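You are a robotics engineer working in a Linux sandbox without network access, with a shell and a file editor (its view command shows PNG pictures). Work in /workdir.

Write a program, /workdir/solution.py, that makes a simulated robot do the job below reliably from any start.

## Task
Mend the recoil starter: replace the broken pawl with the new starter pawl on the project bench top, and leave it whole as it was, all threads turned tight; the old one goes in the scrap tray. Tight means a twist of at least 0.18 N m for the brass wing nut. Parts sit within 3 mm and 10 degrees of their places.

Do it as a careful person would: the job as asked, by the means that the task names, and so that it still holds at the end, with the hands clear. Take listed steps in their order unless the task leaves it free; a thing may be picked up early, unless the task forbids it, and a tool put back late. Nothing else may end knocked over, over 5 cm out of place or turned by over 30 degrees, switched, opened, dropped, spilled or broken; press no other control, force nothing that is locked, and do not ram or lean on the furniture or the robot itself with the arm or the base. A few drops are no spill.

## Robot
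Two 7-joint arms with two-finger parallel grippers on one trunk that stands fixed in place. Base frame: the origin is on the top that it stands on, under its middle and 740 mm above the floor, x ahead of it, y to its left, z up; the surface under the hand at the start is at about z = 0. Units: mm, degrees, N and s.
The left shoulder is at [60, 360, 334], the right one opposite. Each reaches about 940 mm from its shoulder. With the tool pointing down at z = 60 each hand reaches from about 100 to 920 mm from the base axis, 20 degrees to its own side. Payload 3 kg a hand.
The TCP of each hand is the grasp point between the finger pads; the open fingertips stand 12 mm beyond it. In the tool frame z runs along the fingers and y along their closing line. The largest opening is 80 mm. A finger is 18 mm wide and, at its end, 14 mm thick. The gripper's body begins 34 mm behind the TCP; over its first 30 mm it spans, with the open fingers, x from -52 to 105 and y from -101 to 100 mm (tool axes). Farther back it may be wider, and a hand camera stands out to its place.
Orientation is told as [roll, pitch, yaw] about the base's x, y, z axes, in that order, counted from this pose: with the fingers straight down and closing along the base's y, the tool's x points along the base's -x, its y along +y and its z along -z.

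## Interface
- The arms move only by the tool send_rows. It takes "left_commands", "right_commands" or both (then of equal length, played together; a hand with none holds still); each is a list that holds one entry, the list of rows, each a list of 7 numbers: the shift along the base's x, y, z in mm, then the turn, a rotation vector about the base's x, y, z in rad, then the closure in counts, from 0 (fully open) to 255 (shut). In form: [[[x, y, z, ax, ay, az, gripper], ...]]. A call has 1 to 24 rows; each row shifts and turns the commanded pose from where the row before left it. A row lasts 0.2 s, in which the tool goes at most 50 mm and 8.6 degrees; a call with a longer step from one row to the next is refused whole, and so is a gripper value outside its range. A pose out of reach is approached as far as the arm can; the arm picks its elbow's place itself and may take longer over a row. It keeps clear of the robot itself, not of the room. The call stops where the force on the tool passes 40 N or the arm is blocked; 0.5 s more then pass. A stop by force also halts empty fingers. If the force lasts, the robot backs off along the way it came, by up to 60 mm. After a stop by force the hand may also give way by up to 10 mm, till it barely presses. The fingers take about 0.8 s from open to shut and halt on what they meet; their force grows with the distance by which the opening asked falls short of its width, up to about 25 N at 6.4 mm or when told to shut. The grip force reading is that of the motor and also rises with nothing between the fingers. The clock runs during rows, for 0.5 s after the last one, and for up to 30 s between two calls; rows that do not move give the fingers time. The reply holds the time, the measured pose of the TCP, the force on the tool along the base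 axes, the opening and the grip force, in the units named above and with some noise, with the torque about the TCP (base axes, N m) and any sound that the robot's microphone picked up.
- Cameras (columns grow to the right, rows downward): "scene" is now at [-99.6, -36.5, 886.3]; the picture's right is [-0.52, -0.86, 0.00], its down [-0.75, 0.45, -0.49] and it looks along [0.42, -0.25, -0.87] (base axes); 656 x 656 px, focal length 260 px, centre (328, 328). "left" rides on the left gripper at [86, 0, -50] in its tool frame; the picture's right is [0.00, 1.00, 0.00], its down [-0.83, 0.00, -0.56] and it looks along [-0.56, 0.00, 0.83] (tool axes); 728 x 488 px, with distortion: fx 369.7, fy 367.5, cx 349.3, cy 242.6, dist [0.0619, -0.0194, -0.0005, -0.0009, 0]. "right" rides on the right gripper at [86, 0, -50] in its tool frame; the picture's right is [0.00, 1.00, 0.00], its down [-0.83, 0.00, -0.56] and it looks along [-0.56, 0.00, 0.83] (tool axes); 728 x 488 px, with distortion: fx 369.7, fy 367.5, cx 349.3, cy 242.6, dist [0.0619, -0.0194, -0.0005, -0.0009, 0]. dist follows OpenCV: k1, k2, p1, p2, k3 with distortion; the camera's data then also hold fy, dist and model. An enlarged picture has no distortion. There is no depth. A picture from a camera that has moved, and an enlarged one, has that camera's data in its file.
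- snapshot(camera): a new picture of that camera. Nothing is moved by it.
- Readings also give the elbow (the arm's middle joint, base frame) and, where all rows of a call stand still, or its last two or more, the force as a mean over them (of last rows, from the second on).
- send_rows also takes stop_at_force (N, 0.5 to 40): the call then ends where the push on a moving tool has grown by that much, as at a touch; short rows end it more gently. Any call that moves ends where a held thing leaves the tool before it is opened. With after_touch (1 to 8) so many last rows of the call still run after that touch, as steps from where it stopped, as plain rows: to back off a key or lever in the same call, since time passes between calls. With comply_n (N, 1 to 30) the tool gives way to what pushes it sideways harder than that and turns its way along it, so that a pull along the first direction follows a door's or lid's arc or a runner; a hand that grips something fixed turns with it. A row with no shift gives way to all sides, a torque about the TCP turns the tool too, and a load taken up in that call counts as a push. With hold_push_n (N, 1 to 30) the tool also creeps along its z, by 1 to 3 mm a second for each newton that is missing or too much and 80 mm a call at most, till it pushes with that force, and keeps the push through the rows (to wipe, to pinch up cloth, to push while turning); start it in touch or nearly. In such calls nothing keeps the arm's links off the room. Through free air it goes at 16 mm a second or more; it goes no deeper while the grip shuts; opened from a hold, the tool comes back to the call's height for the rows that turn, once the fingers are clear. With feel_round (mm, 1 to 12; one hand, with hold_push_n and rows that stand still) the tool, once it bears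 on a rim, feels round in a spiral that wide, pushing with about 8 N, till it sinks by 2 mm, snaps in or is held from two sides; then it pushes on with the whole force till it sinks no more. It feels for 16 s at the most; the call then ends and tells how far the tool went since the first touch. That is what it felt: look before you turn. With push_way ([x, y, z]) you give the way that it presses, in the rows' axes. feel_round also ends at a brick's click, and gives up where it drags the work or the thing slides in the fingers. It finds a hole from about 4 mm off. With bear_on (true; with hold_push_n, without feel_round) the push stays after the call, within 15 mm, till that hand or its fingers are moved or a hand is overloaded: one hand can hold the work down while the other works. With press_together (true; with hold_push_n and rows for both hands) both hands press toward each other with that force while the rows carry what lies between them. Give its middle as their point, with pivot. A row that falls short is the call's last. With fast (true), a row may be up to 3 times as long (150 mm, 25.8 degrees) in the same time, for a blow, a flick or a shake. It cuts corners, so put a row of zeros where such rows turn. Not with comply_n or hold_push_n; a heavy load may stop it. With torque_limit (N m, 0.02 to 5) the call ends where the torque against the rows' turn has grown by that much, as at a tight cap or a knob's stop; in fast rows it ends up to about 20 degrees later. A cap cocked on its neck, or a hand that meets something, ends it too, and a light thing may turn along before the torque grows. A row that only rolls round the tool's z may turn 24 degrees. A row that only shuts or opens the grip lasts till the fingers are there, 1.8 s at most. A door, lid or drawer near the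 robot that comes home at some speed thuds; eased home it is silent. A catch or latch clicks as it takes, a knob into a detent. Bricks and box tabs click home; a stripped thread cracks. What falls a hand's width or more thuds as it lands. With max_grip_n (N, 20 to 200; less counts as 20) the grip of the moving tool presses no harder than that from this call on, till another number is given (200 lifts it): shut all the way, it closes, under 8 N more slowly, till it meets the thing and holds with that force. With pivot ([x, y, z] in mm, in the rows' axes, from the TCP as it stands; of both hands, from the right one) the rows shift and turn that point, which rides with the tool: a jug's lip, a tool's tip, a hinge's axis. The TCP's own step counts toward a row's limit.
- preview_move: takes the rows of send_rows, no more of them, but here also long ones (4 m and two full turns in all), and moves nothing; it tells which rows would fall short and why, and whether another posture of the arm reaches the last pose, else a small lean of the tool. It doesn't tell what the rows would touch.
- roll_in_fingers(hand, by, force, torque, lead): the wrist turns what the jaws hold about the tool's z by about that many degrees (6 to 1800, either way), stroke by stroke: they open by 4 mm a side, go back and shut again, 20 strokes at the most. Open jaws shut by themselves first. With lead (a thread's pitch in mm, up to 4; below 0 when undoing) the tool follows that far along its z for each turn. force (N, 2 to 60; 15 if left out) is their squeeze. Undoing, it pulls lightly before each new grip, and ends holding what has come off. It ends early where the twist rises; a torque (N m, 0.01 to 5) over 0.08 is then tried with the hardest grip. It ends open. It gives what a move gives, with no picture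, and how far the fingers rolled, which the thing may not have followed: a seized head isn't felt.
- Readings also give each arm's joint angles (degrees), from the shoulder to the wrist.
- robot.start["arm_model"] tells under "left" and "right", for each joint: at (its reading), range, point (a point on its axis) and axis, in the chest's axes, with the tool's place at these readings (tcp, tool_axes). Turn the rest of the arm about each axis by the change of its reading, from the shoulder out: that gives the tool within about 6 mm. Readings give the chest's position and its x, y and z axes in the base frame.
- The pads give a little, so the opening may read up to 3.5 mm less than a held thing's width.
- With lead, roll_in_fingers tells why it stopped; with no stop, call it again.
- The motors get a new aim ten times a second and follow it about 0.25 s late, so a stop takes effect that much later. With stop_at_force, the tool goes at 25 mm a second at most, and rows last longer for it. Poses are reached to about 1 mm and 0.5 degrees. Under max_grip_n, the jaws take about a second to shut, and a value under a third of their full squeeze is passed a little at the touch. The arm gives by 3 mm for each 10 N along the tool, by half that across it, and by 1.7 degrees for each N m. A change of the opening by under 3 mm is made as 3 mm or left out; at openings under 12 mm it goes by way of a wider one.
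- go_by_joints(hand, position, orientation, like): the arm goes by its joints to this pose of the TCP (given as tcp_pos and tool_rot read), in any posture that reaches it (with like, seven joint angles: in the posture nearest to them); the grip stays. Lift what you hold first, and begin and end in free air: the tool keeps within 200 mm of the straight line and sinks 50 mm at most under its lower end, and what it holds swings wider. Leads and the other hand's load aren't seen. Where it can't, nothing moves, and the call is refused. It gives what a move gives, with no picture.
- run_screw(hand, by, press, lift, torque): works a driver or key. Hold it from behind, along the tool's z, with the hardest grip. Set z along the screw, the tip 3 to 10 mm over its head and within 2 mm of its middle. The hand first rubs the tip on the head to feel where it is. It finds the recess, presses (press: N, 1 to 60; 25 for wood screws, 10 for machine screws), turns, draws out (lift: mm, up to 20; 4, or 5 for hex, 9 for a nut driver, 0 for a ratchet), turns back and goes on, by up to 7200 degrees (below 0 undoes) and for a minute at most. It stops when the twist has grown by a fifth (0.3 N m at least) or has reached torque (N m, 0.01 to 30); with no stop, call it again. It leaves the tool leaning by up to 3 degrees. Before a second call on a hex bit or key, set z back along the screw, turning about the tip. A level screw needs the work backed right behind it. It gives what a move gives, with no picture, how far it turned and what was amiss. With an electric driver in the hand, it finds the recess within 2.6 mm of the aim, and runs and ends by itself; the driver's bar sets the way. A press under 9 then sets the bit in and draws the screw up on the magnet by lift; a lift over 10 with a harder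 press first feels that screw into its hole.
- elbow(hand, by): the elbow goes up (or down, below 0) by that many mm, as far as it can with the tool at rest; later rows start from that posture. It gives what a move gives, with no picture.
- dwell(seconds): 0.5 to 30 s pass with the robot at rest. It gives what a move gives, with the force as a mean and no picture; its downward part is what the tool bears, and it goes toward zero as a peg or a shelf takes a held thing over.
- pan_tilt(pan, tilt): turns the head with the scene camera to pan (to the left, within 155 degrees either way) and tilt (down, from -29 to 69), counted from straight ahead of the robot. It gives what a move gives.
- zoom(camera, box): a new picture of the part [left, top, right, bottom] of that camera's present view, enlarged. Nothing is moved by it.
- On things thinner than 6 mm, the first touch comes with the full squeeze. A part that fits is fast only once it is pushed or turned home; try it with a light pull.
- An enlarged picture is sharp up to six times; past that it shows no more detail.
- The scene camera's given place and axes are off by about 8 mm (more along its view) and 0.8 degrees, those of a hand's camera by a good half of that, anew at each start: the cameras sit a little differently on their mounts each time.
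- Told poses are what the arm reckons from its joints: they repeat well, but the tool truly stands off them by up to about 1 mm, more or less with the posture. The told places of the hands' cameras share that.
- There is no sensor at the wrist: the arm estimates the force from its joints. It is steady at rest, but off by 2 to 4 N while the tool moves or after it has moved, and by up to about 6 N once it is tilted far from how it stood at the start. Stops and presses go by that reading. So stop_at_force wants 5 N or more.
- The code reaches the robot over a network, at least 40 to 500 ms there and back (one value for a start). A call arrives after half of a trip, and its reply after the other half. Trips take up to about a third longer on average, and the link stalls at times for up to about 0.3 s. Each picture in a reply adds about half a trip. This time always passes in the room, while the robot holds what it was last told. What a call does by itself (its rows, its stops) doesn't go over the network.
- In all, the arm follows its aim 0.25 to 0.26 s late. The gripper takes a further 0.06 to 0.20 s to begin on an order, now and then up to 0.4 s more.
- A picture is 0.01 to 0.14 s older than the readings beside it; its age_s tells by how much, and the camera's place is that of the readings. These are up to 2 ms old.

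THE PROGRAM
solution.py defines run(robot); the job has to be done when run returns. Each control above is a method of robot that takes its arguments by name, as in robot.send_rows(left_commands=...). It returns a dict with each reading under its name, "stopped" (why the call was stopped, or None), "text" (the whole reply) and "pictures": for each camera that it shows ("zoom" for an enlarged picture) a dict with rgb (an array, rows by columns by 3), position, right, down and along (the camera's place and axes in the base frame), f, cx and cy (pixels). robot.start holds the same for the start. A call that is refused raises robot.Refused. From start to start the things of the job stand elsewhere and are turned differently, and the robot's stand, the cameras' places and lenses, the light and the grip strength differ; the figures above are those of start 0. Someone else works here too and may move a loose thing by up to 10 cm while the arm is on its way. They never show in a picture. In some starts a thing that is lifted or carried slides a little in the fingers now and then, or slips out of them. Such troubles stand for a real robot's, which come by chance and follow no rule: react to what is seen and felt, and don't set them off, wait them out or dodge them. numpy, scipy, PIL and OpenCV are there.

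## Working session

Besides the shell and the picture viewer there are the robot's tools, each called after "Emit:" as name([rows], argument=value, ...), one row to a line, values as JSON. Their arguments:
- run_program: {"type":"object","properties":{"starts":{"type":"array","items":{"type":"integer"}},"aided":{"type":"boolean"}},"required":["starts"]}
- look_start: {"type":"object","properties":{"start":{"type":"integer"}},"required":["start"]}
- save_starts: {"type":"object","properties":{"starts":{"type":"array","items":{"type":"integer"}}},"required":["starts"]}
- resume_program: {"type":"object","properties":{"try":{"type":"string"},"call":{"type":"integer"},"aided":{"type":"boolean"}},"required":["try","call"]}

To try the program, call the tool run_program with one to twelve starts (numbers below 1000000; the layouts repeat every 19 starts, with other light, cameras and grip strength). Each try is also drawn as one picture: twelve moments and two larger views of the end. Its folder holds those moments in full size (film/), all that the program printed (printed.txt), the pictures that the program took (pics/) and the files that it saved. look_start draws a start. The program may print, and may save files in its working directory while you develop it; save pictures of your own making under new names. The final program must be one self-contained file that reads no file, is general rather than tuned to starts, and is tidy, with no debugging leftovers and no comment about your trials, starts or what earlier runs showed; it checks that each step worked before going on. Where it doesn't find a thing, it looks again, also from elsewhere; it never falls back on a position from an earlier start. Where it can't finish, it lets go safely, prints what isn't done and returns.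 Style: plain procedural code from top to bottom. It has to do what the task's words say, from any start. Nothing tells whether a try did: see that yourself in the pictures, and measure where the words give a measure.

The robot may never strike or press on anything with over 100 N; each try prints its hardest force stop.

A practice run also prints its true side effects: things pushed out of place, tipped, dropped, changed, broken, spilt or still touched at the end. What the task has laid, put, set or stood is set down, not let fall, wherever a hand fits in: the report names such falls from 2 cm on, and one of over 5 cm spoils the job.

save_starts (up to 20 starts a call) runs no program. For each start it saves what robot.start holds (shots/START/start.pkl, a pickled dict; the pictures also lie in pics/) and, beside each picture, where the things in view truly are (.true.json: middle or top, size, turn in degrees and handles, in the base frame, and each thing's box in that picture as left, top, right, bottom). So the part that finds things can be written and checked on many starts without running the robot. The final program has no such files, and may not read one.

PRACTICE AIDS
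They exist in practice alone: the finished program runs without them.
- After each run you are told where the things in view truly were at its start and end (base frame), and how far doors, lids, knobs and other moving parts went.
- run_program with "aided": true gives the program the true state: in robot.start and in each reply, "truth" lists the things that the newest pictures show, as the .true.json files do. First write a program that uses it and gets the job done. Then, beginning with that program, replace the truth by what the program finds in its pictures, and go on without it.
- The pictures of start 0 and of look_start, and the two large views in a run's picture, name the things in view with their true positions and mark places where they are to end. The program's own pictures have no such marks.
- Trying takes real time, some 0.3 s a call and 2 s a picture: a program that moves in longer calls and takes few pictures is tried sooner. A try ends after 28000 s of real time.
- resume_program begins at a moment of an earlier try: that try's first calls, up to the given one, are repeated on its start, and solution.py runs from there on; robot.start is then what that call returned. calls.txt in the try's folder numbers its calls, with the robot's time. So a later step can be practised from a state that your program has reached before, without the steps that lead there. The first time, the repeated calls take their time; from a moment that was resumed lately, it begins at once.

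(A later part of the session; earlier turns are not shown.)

```bash
cd /workdir && cat src/70_nut.py src/80_job.py
```

```text
# ---------------------------------------------------------------- turning the wing nut

TIGHT = 0.42


def see_nut(job):
    """Note the starter's place, and the height and turn of the nut on its stud."""
    for _ in range(3):
        view = see_starter(job)
        if view:
            view = behind(view, starter_shape(job, "wing nut"), job["starter"])
            guess = job["starter"] @ job["on"]["wing nut"]
            trials = [pose_at(*guess[:3, 3], yaw_of(pose)) for _, pose in candidates(view, NUT, guess, 1, 90)]
            score, pose = max((refine([view], NUT, pose, (0.15, 0.15, 2, 10)) for pose in [guess] + trials),
                              key=lambda match: match[0])
            if score > 0.4:
                pose = np.linalg.inv(job["starter"]) @ pose
                job["on"]["wing nut"] = pose_at(0, 0, pose[2, 3], yaw_of(pose))
                return pose[2, 3]
        travel(job, "left", pose_at(*job["starter"][:2, 3], 125, hand_yaw(job, "left") / 2))
    raise Unfinished("the wing nut can't be seen on its stud")


def grip_nut(job, way):
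    """Swing the open fingers round the nut to the start of a stroke and shut them on its hub.
    Returns the degrees that the stroke can go: anticlockwise for way 1, clockwise for -1.
    A tight hub turns in the pads till the wings bear on them, so no stroke is short."""
    first, last = STROKE[::way]
    for _ in range(4):
        nut = job["starter"] @ job["on"]["wing nut"]
        yaw = np.clip(nearest_angle(yaw_of(nut), first + 50 * way, 180), STROKE[0] - 12, STROKE[1] + 12)
        goal = pose_at(*(nut @ PARTS["wing nut"]["grasp"])[:3, 3], yaw)
        if elbow_strayed(job) > 12:
            move(job, "left", pose_at(*goal[:2, 3], 135, hand_yaw(job, "left")))
            set_elbow(job, "left")
        if np.linalg.norm((hand_pose(job, "left") - goal)[:3, 3]) > 4:
            move(job, "left", raised(goal, 25))
            move(job, "left", goal, step=3, stop_at_force=8)
        else:
            move(job, "left", goal)
        if (np.linalg.norm((hand_pose(job, "left") - goal)[:3, 3]) < 2.5 and abs(hand_yaw(job, "left") - yaw) < 4
                and abs(grip(job, "left", 0) - PARTS["wing nut"]["across"]) < 2):
            job["held"]["left"] = "wing nut", np.linalg.inv(hand_pose(job, "left")) @ nut
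            return way * max(50, way * (last - yaw))
        grip(job, "left", PARTS["wing nut"]["opening"])
        travel(job, "left", raised(goal, 35))
        see_nut(job)
    raise Unfinished("the wing nut can't be gripped")


def turn_nut(job, degrees, **options):
    """Turn the gripped nut, the hand following its thread."""
    count = int(abs(degrees) / 20) + 1
    row = np.array([0, 0, PITCH * degrees / 360, 0, 0, np.radians(degrees)]) / count
    return send(job, "left", [row] * count, **options)


def release_nut(job):
    """Open the fingers and see where the nut has got to; returns its height."""
    nut = np.linalg.inv(job["starter"]) @ hand_pose(job, "left") @ job["held"]["left"][1]
    job["on"]["wing nut"] = pose_at(0, 0, np.clip(nut[2, 3], NUT_Z, THREAD_Z), yaw_of(nut))
    job["held"]["left"] = None
    send(job, "left", [STILL] * 3, PARTS["wing nut"]["opening"])
    return see_nut(job)


def slide_starter_clear(job):
    """A starter that stands so near the right arm's foot that the left hand has no room to turn over it
    is slid a little away, by its guide plate."""
    for _ in range(3):
        away = job["starter"][:2, 3] - SHOULDER["right"]
        if np.linalg.norm(away) > 220:
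            return
        grip(job, "left", 80)
        hover_over(job, lambda starter: pose_at(*starter[:2, 3], 135, -135))
        plate = job["starter"] @ job["on"]["guide plate"]
        if close_on(job, "left", "guide plate", plate, proper_grasp("guide plate", plate, -135)):
            before = hand_pose(job, "left")
            move(job, "left", shifted(before, away * (230 / np.linalg.norm(away) - 1)), step=2, stop_at_force=20)
            job["starter"] = shifted(job["starter"], (hand_pose(job, "left") - before)[:2, 3])
            open_jaws(job, "left")
            hover_over(job, lambda starter: pose_at(*starter[:2, 3], 135, -135))


def approach_nut(job):
    slide_starter_clear(job)
    grip(job, "left", PARTS["wing nut"]["opening"])
    hover_over(job, lambda starter: pose_at(*starter[:2, 3], 135, np.clip(hand_yaw(job, "left"), *STROKE)))
    set_elbow(job, "left")
    return see_nut(job)


def unscrew_nut(job):
    height = approach_nut(job)
    for _ in range(24):
        stroke = grip_nut(job, 1)
        turn_nut(job, stroke)
        if height + PITCH * stroke / 360 > THREAD_Z - 0.3 and lift_off(job, "left"):
            set_aside(job)
            return
        height = release_nut(job)
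    raise Unfinished("the wing nut won't come off")


def wind_till_tight(job, stroke):
    """Turn in small steps till the twist has risen well over the reading of a nut that turns freely."""
    twists = job["twists"]
    for _ in range(round(-stroke / 6)):
        turn_nut(job, -6)
        twists.append(job["now"]["left_torque"][2])
        if len(twists) > 1 and np.mean(twists[-2:]) - np.clip(np.percentile(twists, 30), -0.2, 0.2) > TIGHT:
            return True
    return False


def screw_nut_down(job):
    height = approach_nut(job)
    for _ in range(24):
        stroke = grip_nut(job, -1)
        if height > NUT_Z + 1.4:
            turn_nut(job, stroke, torque_limit=0.8)
            height = release_nut(job)
            continue
        tight = wind_till_tight(job, stroke)
        twist = np.mean(job["twists"][-2:])
        height = release_nut(job)
        twist -= job["now"]["left_torque"][2]
        if tight and twist > 0.3 and height < NUT_Z + 0.8:
            print(f"The wing nut is tight, at about {twist:.2f} N m.")
            return
    raise Unfinished("the wing nut isn't tight")
# ---------------------------------------------------------------- the job

RIGHT_REST = pose_at(430, -620, 350)
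RIGHT_ASIDE = [339, -765, 352], [0, 0, 14], [17, -25, -65, 125, -25, 70, -50]
RIGHT_READY = [430, -620, 350], [0, 0, 0], [-35, -15, 0, 135, 0, 60, -35]
LEFT_REST = [pose_at(250, 0, 300, -60), pose_at(230, 180, 500, -45)]


def make_room_for_left(job):
    travel(job, "right", RIGHT_REST)
    go_by_joints(job, "right", *RIGHT_ASIDE)


def make_room_for_right(job):
    travel(job, "left", LEFT_REST[0])
    move(job, "left", LEFT_REST[1])
    go_by_joints(job, "right", *RIGHT_READY)


def find_the_things(job):
    calibrate_on_tray(job)
    make_room_for_left(job)
    move(job, "left", pose_at(350, -120, hand_pose(job, "left")[2, 3]))
    calibrate_on_starter(job)
    survey_board(job)


def open_the_starter(job):
    unscrew_nut(job)
    take_off(job, "guide plate")


def hover_over_pawls(job, turn=90):
    hover_over(job, lambda starter: pose_at(*starter[:2, 3], 122, nearest_angle(yaw_of(starter) + turn, -95, 180)))


def keep_seated(job, name):
    """See that a pawl still sits in its seat, and put it back if it has been knocked out."""
    hover_over_pawls(job)
    seat = job["on"].pop(name)
    job["at"][name] = job["starter"] @ seat
    if not see_part(job, "left", name):
        seek(job, "left", name)
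    if not gone_home(job, name, seat):
        put_on(job, name, seat)


def swap_the_pawl(job):
    """See which of the two pawls is the broken one, take it out and put the new one in its seat."""
    for turn in 90, 50, 130:
        hover_over_pawls(job, turn)
        view = behind(look(job, "left", carry_points(job["starter"], [0, 0, 55]), 36), SPINDLE, job["starter"])
        leads = [refine([view], STUMP, job["starter"] @ seat, (0.5, 0.5, 0.3, 2))[0]
                 - refine([view], PAWL, job["starter"] @ seat, (0.5, 0.5, 0.3, 2))[0] for seat in SEATS]
        if min(leads) < -0.05 and max(leads) > 0.05:
            break
    else:
        raise Unfinished("the broken pawl can't be told from the sound one")
    seat = SEATS[np.argmax(leads)]
    job["on"].update({"broken pawl": seat, "sound pawl": SEATS[np.argmin(leads)]})
    take_off(job, "broken pawl")
    put_on(job, "new pawl", seat)
    keep_seated(job, "sound pawl")
    keep_seated(job, "new pawl")


def close_the_starter(job):
    put_on(job, "guide plate", pose_at(0, 0, PLATE_Z))
    put_on(job, "wing nut", pose_at(0, 0, THREAD_Z, 38))
    screw_nut_down(job)


def hover_over_tray(job):
    """Bring the right hand over the tray and see that it is there; False if the hand lost what it held."""
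    for _ in range(4):
        if not travel(job, "right", pose_at(*job["tray"][:2, 3], 85, 0) @ pose_at(-15, 0, 0)):
            return False
        score, pose = locate(look_past_load(job, "right"), TRAY, job["tray"], 20, 10)
        if score > SURE:
            job["tray"] = pose
            return True
        survey_tray(job)
    raise Unfinished("the scrap tray can't be made out")


def scrap_the_broken_pawl(job):
    """The left arm makes room, and the right one, which reaches the tray, lays the broken pawl in it."""
    name = "broken pawl"
    make_room_for_right(job)
    for _ in range(6):
        try:
            pick_up(job, "right", name)
        except OutOfReach:
            make_room_for_left(job)
            move(job, "left", LEFT_REST[0])
            pick_up(job, "left", name)
            set_aside(job)
            make_room_for_right(job)
            continue
        if not hover_over_tray(job):
            let_go(job, "right")
        elif set_down(job, "right", hand_on(job, "right", (*job["tray"][:2, 3], 4), 0)):
            x, y, z = carry_points(np.linalg.inv(job["tray"]), middle_of(name, job["at"][name]))
            if abs(x) < 65 and abs(y) < 50 and z < 25:
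                move(job, "right", raised(hand_pose(job, "right"), 100))
                return
    raise Unfinished("the broken pawl won't stay in the scrap tray")


def stand_back(job):
    """Lay down whatever is still in a hand, and raise the hands."""
    for hand in "left", "right":
        if holding(job, hand):
            lower(job, hand, 14)
        grip(job, hand, min(80, job["now"][hand + "_width"] + 14))
        here = hand_pose(job, hand)
        move(job, hand, raised(here, max(0, 200 - here[2, 3])))


def run(robot):
    job = {"robot": robot, "now": robot.start, "starter": np.eye(4), "tray": None, "board": None, "twists": [],
           "mount": {"left": MOUNT, "right": MOUNT}, "width": {"left": 80, "right": 80},
           "lens": {hand: make_view(robot.start["pictures"][hand], MOUNT) for hand in ("left", "right")},
           "held": {"left": None, "right": None}, "at": {},
           "on": {"guide plate": pose_at(0, 0, PLATE_Z), "wing nut": pose_at(0, 0, NUT_Z)}}
    steps = [find_the_things, open_the_starter, swap_the_pawl, close_the_starter, scrap_the_broken_pawl]
    for number, step in enumerate(steps):
        try:
            step(job)
        except (Unfinished, robot.Refused) as reason:
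            left_over = ", ".join(later.__name__.replace("_", " ") for later in steps[number:])
            print(f"Stopped, as {reason}. Not done: {left_over}.")
            stand_back(job)
            return
    print("Done: the new pawl is in, the starter is closed and the broken pawl lies in the scrap tray.")
```

```bash
cd /workdir && cat dev/ev.sh dev/chaos.py dev/dbg.py; dev/ev.sh 038_start8 "> put_on new pawl" 400 | cut -c1-220 | head -150
```

```text
#!/bin/bash
# ev.sh run from-pattern [lines]: main events only
awk "/$2/{f=1} f" /workdir/runs/$1/log.txt | grep -E "CHAOS|TRUTH|held thing left|< seek|> close_on|< close_on  = False|held_properly  =|< see_held|> set_right|=====|< set_down  = False|lower_onto  =|> set_aside|< lower|see_part  = |match_both" | sed -E 's/^ +//; s/ F \[.*!! stopped in row/ row/; s/; the commanded.*//; s/ t [0-9.]+ \[/ [/; s/\.0([],|) ])/\1/g; s/, / /g; s/ left//; s/  +/ /g' | cut -c1-140 | head -${3:-60}
# ---- development: let parts fall on purpose, to practise the recovery
import random, zlib
CH = dict(rng=None, count={}, p=0.55, salt=2, only=None, r=(8, 170), most=1)
_send2 = send
def send(job, hand, rows, width=None, **o):
    if CH['rng'] is None: CH['rng'] = random.Random(zlib.crc32(job['robot'].start['pictures']['scene']['rgb'].tobytes()) + CH['salt'])
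    names = []; f = sys._getframe()
    while f: names.append(f.f_code.co_name); f = f.f_back
    if job['held'][hand] and holding(job, hand) and width in (None, 0) and 'travel' in names and len(rows) > 6:
        name = job['held'][hand][0]
        key = (name, 'put_on' in names, 'scrap_the_broken_pawl' in names)
        r = np.hypot(*(hand_pose(job, hand)[:2, 3] + np.cumsum(np.array(rows)[:, :2], 0) - job['starter'][:2, 3]).T)
        r0 = CH['rng'].uniform(*CH['r'])
        ks = [k for k in range(min(len(rows), 22) - 1) if (r[k] - r0) * (r[k + 1] - r0) <= 0]
        if ks and CH['count'].get(key, 0) < CH['most'] and (not CH['only'] or name in CH['only']):
            CH['count'][key] = CH['count'].get(key, 0) + 1
            if CH['rng'].random() < CH['p']:
                k = ks[0]
                log('CHAOS', key, 'r %.0f' % r0)
                c = 255 * (1 - min(80, job['now'][hand + '_width'] + 9) / 80)
                job['now'] = job['robot'].send_rows(**{hand + '_commands': [[[*map(float, row), 255.0 if i < k else float(c)] for i, row in enumerate(rows[:k + 2])]]})
                _send2(job, hand, [STILL] * 2, min(80, job['now'][hand + '_width']))
                _send2(job, hand, [STILL], 0)
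                return 'the held thing left the tool'
    return _send2(job, hand, rows, width, **o)
# ---- development helpers
import pickle, functools
np.set_printoptions(precision=2, suppress=True, linewidth=200)
N = [0, 0, 0]
LOG = open('log.txt', 'w')
def log(*a): print('  ' * N[2] + ' '.join(map(str, a)), file=LOG, flush=True)
def pp(p):
    return '(%.1f %.1f %.1f|%.1f t%.1f)' % (*p[:3, 3], yaw_of(p), np.degrees(np.arccos(np.clip(p[2, 2], -1, 1))))
def fmt(a):
    if isinstance(a, np.ndarray) and a.shape == (4, 4): return pp(a)
    if isinstance(a, dict): return 'v%s' % a['n'] if 'n' in a else ''
    if isinstance(a, (list, tuple)):
        if a and isinstance(a[0], dict) and 'points' in a[0]: return next((k for k, v in globals().items() if v is a and k.isupper()), 'shape')
        return '[' + ' '.join(fmt(x) for x in a[:6]) + ']'
    if isinstance(a, float): return '%.2f' % a
    if callable(a): return ''
    return str(a)
_look = look
def look(job, hand, at=None, half=0.0):
    v = _look(job, hand, at, half)
    N[0] += 1; v['n'] = N[0]
    cv2.imwrite('v%03d.png' % N[0], v['rgb'][:, :, ::-1])
    pickle.dump(dict(hand=v['hand'], side=hand, mount=job['mount'][hand], lens=v['lens'], dist=v['dist'], width=job['now'][hand + '_width'], truth=job['now'].get('truth'),
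                     job={k: job[k] for k in ('starter', 'on', 'at', 'held')}), open('v%03d.pkl' % N[0], 'wb'))
    log('look v%d' % N[0], hand, pp(v['hand']))
    return v
SEEN = {}
_send = send
def send(job, hand, rows, width=None, **o):
    s = _send(job, hand, rows, width, **o); r = job['now']
    extra = [l for l in r['text'].split('\n') if l.strip() and not any(l.startswith(k) for k in ('left_', 'right_', 'clock', 'chest', 'head pan', 'stops so far', 'left joints', 'right joints', 'hardest press'))]
    log('send#%d' % N[1], hand[0], len(rows), 't', r['clock'], r[hand + '_tcp_pos'], r[hand + '_tool_rot'], 'F', r[hand + '_contact_force'], 'Tz', r[hand + '_torque'][2], 'w', r[hand + '_width'], 'q3', r[hand + '_joint angles'][2], 'el', r[hand + '_elbow'], ('!! ' + ' / '.join(extra)[:200]) if extra else '')
    for t in r.get('truth') or []:
        if 'tilt' not in t or 'centre' not in t or 'yaw' not in t: continue
        key = t['name']; val = (t['centre'], t['yaw'], t['tilt'])
        old = SEEN.setdefault(key, [])
        if not any(np.abs(np.subtract(o[0], val[0])).max() < 2.5 and abs(nearest_angle(o[1] - val[1], 0)) < 3 and abs(o[2] - val[2]) < 3 for o in old[-(2 if key == 'starter pawl' else 1):]):
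            old.append(val); log('      TRUTH', key, *val)
    return s
def traced(f, quiet=False):
    @functools.wraps(f)
    def g(*a, **k):
        args = ' '.join(x for x in map(fmt, a) if x)
        if not quiet: log('>', f.__name__, args)
        N[2] += 1
        try: r = f(*a, **k)
        finally: N[2] -= 1
        extra = ''
        if f.__name__ == 'see_held' and r: extra = pp(a[0]['held'][a[1]][1])
        if f.__name__ == 'see_starter': extra = pp(a[0]['starter'])
        if f.__name__ == 'see_nut': extra = pp(a[0]['on']['wing nut'])
        if f.__name__ == 'see_part' and r: extra = pp(a[0]['at'][a[2]])
        if f.__name__ == 'seek': extra = pp(a[0]['at'][a[2]])
        if quiet or r is not None or extra: log('<', f.__name__, args if quiet else '', '=', fmt(r), extra)
        return r
    return g
for n in 'survey_starter calibrate_on_starter see_starter see_part seek see_held close_on let_go pick_up set_down lift_off take_off put_on see_nut grip_nut release_nut wind_till_tight survey_tray calibrate_on_tray hover_over_tray set_elbow unscrew_nut screw_nut_down stand_up go_by_joints set_aside lower_onto held_properly set_right stand_back slide_starter_clear keep_seated gone_home'.split():
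    if n in globals(): globals()[n] = traced(globals()[n])
for n in 'locate locate_in_depth calibrate lower in_reach match_held choose_grasp'.split(): globals()[n] = traced(globals()[n], True)
_refine = refine
def refine(views, shape, pose, *a):
    r = _refine(views, shape, pose, *a)
    if not {sys._getframe(1).f_back.f_code.co_name, sys._getframe(1).f_code.co_name} & {'locate', 'locate_in_depth', 'match_part', 'match_held', 'hints_in', 'match_both', 'ranked', 'climb'}: log('  refine', fmt(views), fmt(shape), pp(pose), '->', '%.2f' % r[0], pp(r[1]))
    return r
import sys
def stage(f):
    @functools.wraps(f)
    def g(job):
        pickle.dump({k: v for k, v in job.items() if k not in ('robot', 'now', 'lens')}, open('state_%s.pkl' % f.__name__, 'wb'))
        log('=====', f.__name__, 'after call', N[1]); return f(job)
    return g
for n in 'find_the_things open_the_starter swap_the_pawl close_the_starter scrap_the_broken_pawl'.split(): globals()[n] = stage(globals()[n])
class Counting:
    def __init__(self, robot): self._r = robot
    def __getattr__(self, k):
        a = getattr(self._r, k)
        if k in ('start', 'Refused'): return a
        def g(**kw):
            N[1] += 1
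            return a(**kw)
        return g
_run = run
def run(robot):
    log(list(robot.start)); _run(Counting(robot))
_match_part = match_part
def match_part(job, view, name, near):
    r = _match_part(job, view, name, near)
    log('< match_part', fmt(view), name, pp(near), '=', fmt(list(r[0])))
    return r

_match_both = match_both
def match_both(job, name, sightings):
    r = _match_both(job, name, sightings)
    log('< match_both', [fmt(v) for v, _ in sightings], name, '=', fmt(list(r)))
    return r
< see_part = True (174.2 -112.8 12|-34.8 t0.8)
> close_on new pawl (174.2 -112.8 12|-34.8 t0.8) [(172.7 -111.6 27|-23.1 t0) 44 30.80]
< lower 26.99 = 0.01 
TRUTH starter pawl [174 -113 32] -36 0
< see_held = True (2.4 0.1 -15.8|-11.5 t1.6)
< held_properly = True 
CHAOS ('new pawl' True False) r 147
TRUTH starter pawl [336 -190 55] 152 0
TRUTH starter pawl [246 -150 5] -8 90
< lower_onto = False 
< match_both ['v52' 'v54'] new pawl = [0.76 (245.3 -155.2 4.7|-11.1 t90)]
< seek = None (245.3 -155.2 4.7|-11.1 t90)
< see_part = True (245.6 -154.9 4.9|-11.1 t90)
> close_on new pawl (245.6 -154.9 4.9|-11.1 t90) [(241 -148.7 13.3|-18.2 t0) 24.88 13.88]
< lower 13.32 = -0.92 
TRUTH starter pawl [245 -151 5] -18 90
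TRUTH starter pawl [336 -190 55] 152 0
TRUTH starter pawl [245 -150 5] -26 90
TRUTH starter pawl [245 -150 5] -18 90
TRUTH starter pawl [336 -190 55] 152 0
< close_on = False 
< match_both ['v58' 'v60'] new pawl = [0.71 (243.4 -155.6 5.2|-40.6 t91.5)]
< seek = None (243.4 -155.6 5.2|-40.6 t91.5)
< see_part = True (244 -155.7 5.3|-41.1 t91.5)
> close_on new pawl (244 -155.7 5.3|-41.1 t91.5) [(240.6 -148.9 14.2|-17.5 t0) 22.28 11.28]
< lower 14.24 = 1.66 
TRUTH starter pawl [245 -151 5] -28 90
TRUTH starter pawl [245 -150 19] -29 90
< see_held = False 
< held_properly = False 
> set_right 
> set_aside -20.00
TRUTH starter pawl [336 -190 55] 152 0
TRUTH starter pawl [184 9 18] -34 90
TRUTH starter pawl [185 8 6] -33 90
TRUTH starter pawl [336 -190 55] 152 0
< lower 13.59 = 2.31 
TRUTH starter pawl [185 8 5] -20 90
< match_both ['v64' 'v66'] new pawl = [0.71 (183 2.7 5.1|-41.8 t90.4)]
< seek = None (183 2.7 5.1|-41.8 t90.4)
< see_part = False 
< match_both ['v69' 'v71'] new pawl = [0.66 (182.7 2.5 5.7|-118.5 t94)]
< seek = None (182.7 2.5 5.7|-118.5 t94)
TRUTH broken pawl [235 4 6] -171 0
> close_on new pawl (182.7 2.5 5.7|-118.5 t94) [(185.3 7.4 13.2|-20.2 t0) 22.72 11.72]
< lower 13.16 = -0.46 
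TRUTH starter pawl [185 8 19] -19 90
< see_held = True (-1.1 -5.4 -7.1|9.7 t89.8)
< held_properly = False 
> set_right 
> set_aside -20.00
TRUTH starter pawl [179 10 17] -4 90
TRUTH starter pawl [180 10 5] -4 90
< lower 9.63 = 3.17 
TRUTH starter pawl [180 10 5] -20 90
TRUTH starter pawl [336 -190 55] 152 0
< match_both ['v75' 'v77'] new pawl = [0.54 (237 -0.6 -1.5|-169.6 t3)]
< match_both ['v78' 'v81'] new pawl = [0.84 (180.8 15.2 7.1|160.3 t89.9)]
< seek = None (180.8 15.2 7.1|160.3 t89.9)
< see_part = True (182.5 13.9 6.9|160.7 t89.9)
> close_on new pawl (182.5 13.9 6.9|160.7 t89.9) [(180.1 9 14.2|-19.5 t0) 22.03 11.03]
< lower 14.22 = 0.88 
TRUTH starter pawl [180 9 5] -12 90
TRUTH starter pawl [179 9 19] -12 90
< see_held = True (2.7 5.5 -8|178.7 t90.6)
< held_properly = False 
> set_right 
> set_aside -190.32
TRUTH starter pawl [336 -190 55] 152 0
TRUTH starter pawl [180 10 18] -171 90
TRUTH starter pawl [180 11 6] -174 90
TRUTH starter pawl [336 -190 55] 152 0
< lower 13.27 = 2.23 
TRUTH starter pawl [180 11 5] 170 90
< match_both ['v85' 'v87'] new pawl = [0.62 (181.2 15.4 11.9|23.4 t88)]
< seek = None (181.2 15.4 11.9|23.4 t88)
< see_part = True (185.1 15.2 11.9|23.4 t88)
> close_on new pawl (185.1 15.2 11.9|23.4 t88) [(184.9 9.7 19.6|-10 t0) 22.40 11.40]
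< lower 19.65 = -0.75 
TRUTH starter pawl [180 10 6] -161 89
TRUTH starter pawl [180 11 19] -162 89
< see_held = True (-5.6 6.3 -9.5|169 t87.1)
< held_properly = False 
> set_right 
> set_aside -192.95
TRUTH starter pawl [186 8 16] 32 89
TRUTH starter pawl [186 8 6] 32 89
< lower 14.72 = 4.28 
TRUTH starter pawl [185 8 5] -13 90
TRUTH starter pawl [336 -190 55] 152 0
< match_both ['v93' 'v95'] new pawl = [0.53 (235.3 -0.8 0.9|-170.7 t3.9)]
< match_both ['v96' 'v99'] new pawl = [0.72 (183.6 2.9 6.4|-60.2 t92.9)]
< seek = None (183.6 2.9 6.4|-60.2 t92.9)
< see_part = True (184.1 3.3 6.4|-56.9 t92.9)
> close_on new pawl (184.1 3.3 6.4|-56.9 t92.9) [(186.2 15 13.9|-101.1 t0) 42.22 31.22]
< lower 13.87 = -1.07 
TRUTH starter pawl [185 8 6] -10 90
TRUTH starter pawl [185 8 20] -12 90
< see_held = True (13.3 -0 -8.3|55.1 t91)
< held_properly = False 
> set_right 
> set_aside 
TRUTH starter pawl [336 -190 55] 152 0
TRUTH starter pawl [231 24 96] -6 90
TRUTH starter pawl [230 33 36] 95 28
TRUTH starter pawl [336 -190 55] 152 0
TRUTH starter pawl [229 33 18] 95 28
< lower 26.95 = 0.25 
TRUTH starter pawl [231 21 6] -166 90
TRUTH starter pawl [336 -190 55] 152 0
< match_both ['v103' 'v105'] new pawl = [0.83 (229.6 25.9 5.8|-83.5 t94)]
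< seek = None (229.6 25.9 5.8|-83.5 t94)
< see_part = True (229.4 26.1 6|-83.6 t94)
> close_on new pawl (229.4 26.1 6|-83.6 t94) [(231.4 20.9 13.6|-166.7 t0) 22.72 11.72]
< lower 13.60 = 9.70 
< close_on = False 
< match_both ['v108' 'v110'] new pawl = [0.84 (229.6 26.1 6|-85.7 t95.2)]
< seek = None (229.6 26.1 6|-85.7 t95.2)
< see_part = True (229.4 26 6|-85.2 t95.2)
> close_on new pawl (229.4 26 6|-85.2 t95.2) [(225.6 19.5 13.3|-166 t0) 22.93 11.93]
TRUTH broken pawl [235 1 6] -171 0
< lower 13.30 = 10.20 
< close_on = False 
< match_both ['v113' 'v115'] new pawl = [0.78 (229.5 25.7 5.1|174.7 t89.8)]
< seek = None (229.5 25.7 5.1|174.7 t89.8)
< see_part = True (229.5 25.6 5.2|174.8 t89.8)
> close_on new pawl (229.5 25.6 5.2|174.8 t89.8) [(237.3 21.9 13.5|-166.2 t0) 22.04 11.04]
< lower 13.54 = 9.66 
< close_on = False 
< match_both ['v118' 'v120'] new pawl = [0.77 (229.7 26.1 6|-81.7 t95.6)]
< seek = None (229.7 26.1 6|-81.7 t95.6)
< see_part = True (229 26.1 6|-79.2 t95.6)
> close_on new pawl (229 26.1 6|-79.2 t95.6) [(231.3 21.1 13.4|16 t0) 22.99 11.99]
< lower 13.37 = 10.03 
< close_on = False 
< match_both ['v123' 'v125'] new pawl = [0.74 (229.7 26.3 5.9|-76.5 t95.3)]
< seek = None (229.7 26.3 5.9|-76.5 t95.3)
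< see_part = True (229.4 26 5.8|-74.8 t95.3)
> close_on new pawl (229.4 26 5.8|-74.8 t95.3) [(237.4 22.5 13.2|15 t0) 22.97 11.97]
< lower 13.15 = 10.05 
< close_on = False 
< match_both ['v128' 'v130'] new pawl = [0.77 (229.6 25.8 5.5|178.4 t89.8)]
< seek = None (229.6 25.8 5.5|178.4 t89.8)
< see_part = True (229.3 26.2 5.7|178.6 t89.8)
> close_on new pawl (229.3 26.2 5.7|178.6 t89.8) [(225.5 19.6 14|13.8 t0) 22.03 11.03]
< lower 14.00 = 9.10 
< close_on = False 
< match_both ['v133' 'v135'] new pawl = [0.81 (229.5 25.9 5.2|-176.5 t89.9)]
< seek = None (229.5 25.9 5.2|-176.5 t89.9)
< see_part = True (229.6 25.9 5.3|-176.4 t89.9)
```

```bash
cd /workdir && cat src/30_vision.py src/32_search.py src/35_camera.py
```

```text
# ---------------------------------------------------------------- pictures

def make_view(picture, frame, screens=()):
    """A picture with its camera's pose in the base frame, and the solids that stand before the lens."""
    tone = np.log(picture["rgb"].astype(np.float32) + 30)
    view = {"rgb": picture["rgb"], "frame": frame, "screens": list(screens),
            "lens": (picture["f"], picture.get("fy", picture["f"]), picture["cx"], picture["cy"]),
            "dist": picture.get("dist", np.zeros(5)), "tone": cv2.GaussianBlur(tone, (0, 0), 0.8)}
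    view["field"], view["floor"] = edge_field(cv2.GaussianBlur(tone, (0, 0), 1.2))
    return view


def edge_field(tone, valid=None):
    """Edge direction per pixel as a doubled angle, of length near 1 on an edge and near 0 elsewhere."""
    gx = cv2.Sobel(tone, cv2.CV_32F, 1, 0, scale=0.125)
    gy = cv2.Sobel(tone, cv2.CV_32F, 0, 1, scale=0.125)
    xx, yy, xy = (gx * gx).sum(2), (gy * gy).sum(2), (gx * gy).sum(2)
    valid = np.ones(xx.shape, bool) if valid is None else valid
    floor = np.clip(3 * np.sqrt(np.median((xx + yy)[valid])), 0.015, 0.06)
    return np.dstack([xx - yy, 2 * xy]) * (valid / (xx + yy + floor ** 2)).astype(np.float32)[..., None], floor


def to_pixels(view, points):
    """Pixels of points that are given in the camera's frame; far outside for what the lens can't see."""
    x, y = (points[:, :2] / np.maximum(points[:, 2:], 1e-3)).T
    k1, k2, p1, p2, k3 = view["dist"]
    r2 = np.minimum(x * x + y * y, 2.5)
    gain = 1 + r2 * (k1 + r2 * (k2 + r2 * k3))
    x, y = np.clip(x, -3, 3), np.clip(y, -3, 3)
    fx, fy, cx, cy = view["lens"]
    return np.c_[cx + fx * (x * gain + 2 * p1 * x * y + p2 * (r2 + 2 * x * x)),
                 cy + fy * (y * gain + 2 * p2 * x * y + p1 * (r2 + 2 * y * y))]


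def sample(image, pixels):
    pixels = pixels.astype(np.float32)
    return cv2.remap(image, pixels[..., 0], pixels[..., 1], cv2.INTER_LINEAR, borderMode=cv2.BORDER_REPLICATE)


def in_picture(view, pixels, margin=3):
    """Which pixels lie in the picture, and not on a place that has been struck out."""
    height, width = view["rgb"].shape[:2]
    inside = ((pixels >= margin) & (pixels < [width - margin, height - margin])).all(-1)
    if "struck" in view:
        columns, rows = np.moveaxis(np.where(inside[..., None], pixels, 0).astype(int), -1, 0)
        inside &= view["struck"][rows, columns] == 0
    return inside


def outline_in(view, shape, pose):
    """Visible edge points of a shape at a pose in the camera's frame, their pixels and normals,
    and the share of the shape's outline that the picture holds."""
    back = np.linalg.inv(pose)
    whole = len(edges_seen(shape, back[:3, 3])[0]) if view["screens"] else 0
    points, ways = edges_seen(shape, back[:3, 3], placed(view["screens"], back))
    pixels = to_pixels(view, carry_points(pose, points))
    along = to_pixels(view, carry_points(pose, points + 0.1 * ways)) - pixels
    normals = np.c_[-along[:, 1], along[:, 0]] / (np.linalg.norm(along, axis=1)[:, None] + 1e-9)
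    inside = in_picture(view, pixels)
    return points[inside], pixels[inside], normals[inside], inside.sum() / max(whole, len(points), 1)


def agreement(view, shape, pose):
    """How well the picture's edges bear out a shape at a pose in the base frame: 0 not at all, 1 wholly.
    Edges of every direction have to be there, so that a mere pair of lines passes for nothing."""
    _, pixels, normals, share = outline_in(view, shape, np.linalg.inv(view["frame"]) @ pose)
    if len(pixels) < 10:
        return 0.0
    doubled = np.c_[normals[:, 0] ** 2 - normals[:, 1] ** 2, 2 * normals[:, 0] * normals[:, 1]]
    slack = 0.15 * view["lens"][0] / np.linalg.norm(view["frame"][:3, 3] - pose[:3, 3])
    across = pixels[:, None] + normals[:, None] * np.array([-slack, 0, slack])[:, None]
    support = (sample(view["field"], across) * doubled[:, None]).sum(2).max(1)
    by_direction = 1 + doubled @ ring(1, 0)["points"][:, :2].T
    weakest = (support @ by_direction / by_direction.sum(0)).min()
    return float(min(support.mean(), weakest + 0.08) * min(1, share / 0.6))


def nearest_edges(view, pixels, normals, reach):
    """For each pixel, the distance along its normal to the likeliest edge within reach, and a weight."""
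    steps = np.arange(-reach - 1, reach + 1.01, 0.5)
    across = pixels[:, None] + normals[:, None] * steps[:, None]
    beside = 1.2 * np.c_[normals[:, 1], -normals[:, 0]][:, None]
    profile = sum(sample(view["tone"], across + k * beside) for k in (-1, 0, 1)) / 3
    slope = np.linalg.norm(profile[:, 2:] - profile[:, :-2], axis=2)
    before, middle, after, steps = slope[:, :-2], slope[:, 1:-1], slope[:, 2:], steps[2:-2]
    strength = middle / (middle + 2 * view["floor"]) * ((middle >= before) & (middle > after))
    best = (strength * np.exp(-(steps / reach) ** 2)).argmax(1)
    before, middle, after, strength = (a[np.arange(len(best)), best] for a in (before, middle, after, strength))
    fine = np.clip(0.25 * (before - after) / np.minimum(before - 2 * middle + after, -1e-9), -0.25, 0.25)
    return steps[best] + fine, np.where(middle > 0.7 * view["floor"], strength, 0)


def fit_edges(terms, guess, spread, reaches, start=None):
    """Fit numbers so that shapes lie on the edges in pictures.

    terms(numbers) lists (view, shape, pose in that camera's frame); spread is how far
    each number may plausibly lie from its guess; reaches are the search widths in mm."""
    guess, spread = np.array(guess, float), np.array(spread, float)
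    numbers = np.array(guess if start is None else start, float)
    for reach in reaches:
        marks = []
        for view, shape, pose in terms(numbers):
            points, pixels, normals, _ = outline_in(view, shape, pose)
            if len(points) < 5:
                marks.append(None)
                continue
            per_mm = view["lens"][0] / np.median(carry_points(pose, points)[:, 2])
            width = max(2.0, np.round(reach * per_mm))
            offset, weight = nearest_edges(view, pixels, normals, width)
            marks.append((points, pixels + offset[:, None] * normals, normals, weight, width, per_mm))
        if not any(marks):
            break

        def misses(values):
            return np.concatenate([((to_pixels(view, carry_points(pose, mark[0])) - mark[1]) * mark[2]).sum(1)
                                   for (view, _, pose), mark in zip(terms(values), marks) if mark])

        weight, width, per_mm = (np.concatenate([np.broadcast_to(mark[k], len(mark[0])) for mark in marks if mark])
                                 for k in (3, 4, 5))
        miss = misses(numbers)
        slopes = np.stack([misses(numbers + step) - miss for step in np.eye(len(guess)) * 1e-3], 1) * 1e3
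        change = np.zeros(len(guess))
        for _ in range(6):
            trust = weight / (1 + ((miss + slopes @ change) / (0.35 * width)) ** 2) ** 2
            trust /= (0.5 + 0.4 * per_mm) ** 2
            change = np.linalg.solve(slopes.T @ (trust[:, None] * slopes) + np.diag(spread ** -2.0),
                                     -slopes.T @ (trust * miss) - (numbers - guess) / spread ** 2)
        numbers += change
    return numbers
LOOSELY = (3, 3, 2, 8, 6, 6), (2.5, 1.5, 1.5, 1, 0.6, 0.6)


def shifted(pose, numbers):
    """A pose shifted and turned by up to six numbers: x, y, z, yaw and two tilts, in the base frame's axes."""
    x, y, z, yaw, roll, pitch = np.pad(numbers, (0, 6 - len(numbers)))
    moved = pose_at(0, 0, 0, yaw, (roll, pitch, 0)) @ pose
    moved[:3, 3] = pose[:3, 3] + (x, y, z)
    return moved


def refine(views, shape, pose, spread=(5, 5, 0.5, 8), reaches=(2.5, 1.5, 1.0, 0.6, 0.6)):
    """How well a shape fits the views near a given pose, and the pose at which it fits best."""
    backs = [np.linalg.inv(view["frame"]) for view in views]

    def terms(numbers):
        return [(view, shape, back @ shifted(pose, numbers)) for view, back in zip(views, backs)]

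    pose = shifted(pose, fit_edges(terms, np.zeros(len(spread)), spread, reaches))
    return np.mean([agreement(view, shape, pose) for view in views]), pose


def climb(views, shape, pose):
    """Like refine, for a part that may lean: it goes on for as long as the fit gets better."""
    best = refine(views, shape, pose, *LOOSELY)
    for _ in range(4):
        further = refine(views, shape, best[1], *LOOSELY)
        if further[0] < best[0] + 0.01:
            break
        best = further
    return best


def ranked(matches):
    return sorted(matches, key=lambda match: -match[0])


def candidates(view, shape, pose, radius, turn):
    """Slide a shape over the level it lies on, by up to radius and turned by up to turn either way.
    Returns the best match of each patch as (score, pose), the best first."""
    eye, back, middle = view["frame"][:3, 3], np.linalg.inv(view["frame"]), pose[:3, 3]
    points = carry_points(pose, joined(shape)["points"])
    level, size = np.median(points[:, 2]), np.hypot(*(points - middle)[:, :2].T).max()
    grain = max(1.0, size / 70)
    patches = int(np.ceil(radius / max(0.15 * (eye[2] - level), 15)))
    side, pad = int(2 * radius / patches / grain) + 1, int((1.1 * size + 15) / grain)
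    cells = (np.arange(patches * side + 2 * pad) - pad - patches * side // 2) * grain
    xs, ys = np.meshgrid(middle[0] + cells, middle[1] + cells)
    pixels = to_pixels(view, carry_points(back, np.c_[xs.ravel(), ys.ravel(), np.full(xs.size, level)]))
    pixels = pixels.reshape(*xs.shape, 2)
    valid = in_picture(view, pixels)
    if not valid.any():
        return []
    blur = max(0.3, 0.4 * grain * view["lens"][0] / np.linalg.norm(eye - middle))
    tone = sample(cv2.GaussianBlur(view["tone"], (0, 0), blur), pixels)
    field, _ = edge_field(cv2.GaussianBlur(tone, (0, 0), 0.7), valid)
    steps = int(np.radians(turn) * size / (2 * grain) + 0.5)
    found = []
    for row, column in np.ndindex(patches, patches):
        shift = cells[np.array([column, row]) * side + pad + side // 2]
        patch = field[row * side:(row + 1) * side + 2 * pad, column * side:(column + 1) * side + 2 * pad]
        if np.linalg.norm(shift) > radius + side * grain / 2 or not patch[pad:-pad, pad:-pad].any():
            continue
        best = (0.0, pose)
        for yaw in np.arange(-steps, steps + 1) * turn / max(steps, 1):
            trial = shifted(pose, [*shift, 0, yaw])
            points, ways = edges_seen(shape, carry_points(np.linalg.inv(trial), eye))
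            rays = [carry_points(trial, ends) - eye for ends in (points, points + 0.1 * ways)]
            here, next_ = ((eye + ray * (level - eye[2]) / ray[:, 2:] - trial[:3, 3])[:, :2] for ray in rays)
            across = 2 * np.arctan2(*(next_ - here).T[::-1]) + np.pi
            cell = np.clip(np.round(here / grain).astype(int) + pad, 0, 2 * pad)
            stencil = np.zeros((2 * pad + 1, 2 * pad + 1, 2), np.float32)
            np.add.at(stencil, (cell[:, 1], cell[:, 0]), np.c_[np.cos(across), np.sin(across)] / len(cell))
            _, score, _, peak = cv2.minMaxLoc(cv2.matchTemplate(patch, stencil, cv2.TM_CCORR))
            if score > best[0]:
                best = (score, shifted(trial, (np.array(peak) - side // 2) * grain))
        found.append(best)
    return ranked(found)


def best_of(matches, otherwise):
    return max(matches, key=lambda match: match[0], default=(0.0, otherwise))


def locate(view, shape, pose, radius, turn, spread=(5, 5, 0.5, 8)):
    """The agreement and the pose of a shape's best match within a radius and a turn of a pose."""
    trials = candidates(view, shape, pose, radius, turn)[:3]
    return best_of([refine([view], shape, trial, spread) for _, trial in trials], pose)


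def along_sight(view, pose, height):
    """A pose slid along the line of sight to another height."""
    ray = pose[:3, 3] - view["frame"][:3, 3]
    return shifted(pose, ray * (height - pose[2, 3]) / ray[2])


def locate_in_depth(view, shape, pose, radius, turn):
    """Like locate, for a thing on the bench and a camera whose height is only roughly known."""
    trials = [trial for height in range(-18, 19, 3)
              for trial in candidates(view, shape, along_sight(view, pose, height), radius, turn)[:1]]
    return best_of([refine([view], shape, trial, (5, 5, 3, 5)) for _, trial in ranked(trials)[:4]], pose)
MOUNT = pose_at(-86, 0, 50, 90, (145.77, 0, 0))


def fingers_at(width):
    finger = [box(-9.5, 9.5, width / 2 - 0.3, width / 2 + 15, -12.5, 12, 50),
              box(-12, 12, width / 2 + 4, width / 2 + 60, 2, 60, 50)]
    return finger + placed(finger, pose_at(0, 0, 0, 180))


def look(job, hand, at=None, half=0.0):
    """A view from a hand's camera; with a point, enlarged to that many mm either side of it."""
    mount = job["mount"][hand]
    frame = hand_pose(job, hand) @ mount
    if at is None:
        picture = job["robot"].snapshot(camera=hand)["pictures"][hand]
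    else:
        lens = job["lens"][hand]
        point = carry_points(np.linalg.inv(frame), [at])
        size = np.array(lens["rgb"].shape[1::-1])
        reach = size / 2 * np.clip(half * lens["lens"][0] / max(point[0, 2], 1) / (size[1] / 2), 1 / 6, 1)
        middle = np.clip(to_pixels(lens, point)[0], reach, size - reach)
        corners = [int(round(v)) for v in (*(middle - reach), *(middle + reach))]
        picture = job["robot"].zoom(camera=hand, box=corners)["pictures"]["zoom"]
    view = make_view(picture, frame, placed(fingers_at(job["now"][hand + "_width"]), np.linalg.inv(mount)))
    view["hand"] = hand_pose(job, hand)
    return view


def calibrate(views, shape, pose):
    """Fit the camera's place on the hand and a thing's place on the bench to views from several sides.
    Returns the poorest agreement among the views, the camera's mount and the thing's pose."""
    rows, places = [], []
    for view in views:
        view["frame"] = view["hand"] @ MOUNT
        score, seen = locate_in_depth(view, shape, pose, 26, 2)
        rows.append(score ** 4 * np.c_[np.eye(3)[:, :2], -view["frame"][:3, :3]])
        places.append(score ** 4 * seen[:3, 3])
    x, y, *offset = np.linalg.lstsq(np.vstack(rows), np.concatenate(places), rcond=None)[0]
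    pose = pose_at(x, y, 0, yaw_of(pose))

    def mount(n):
        return MOUNT @ pose_at(*n[:3], 0, n[3:6])

    def terms(n):
        return [(view, shape, np.linalg.inv(view["hand"] @ mount(n)) @ shifted(pose, [n[6], n[7], 0, n[8]]))
                for view in views]

    numbers = fit_edges(terms, [0] * 9, [6, 6, 6, 0.5, 0.5, 0.5, 10, 10, 5], (2, 1.5, 1.5, 1, 1, 0.6, 0.6),
                        offset + [0] * 6)
    pose = shifted(pose, [numbers[6], numbers[7], 0, numbers[8]])
    score = min(agreement(dict(view, frame=view["hand"] @ mount(numbers)), shape, pose) for view in views)
    return score, mount(numbers), pose
```

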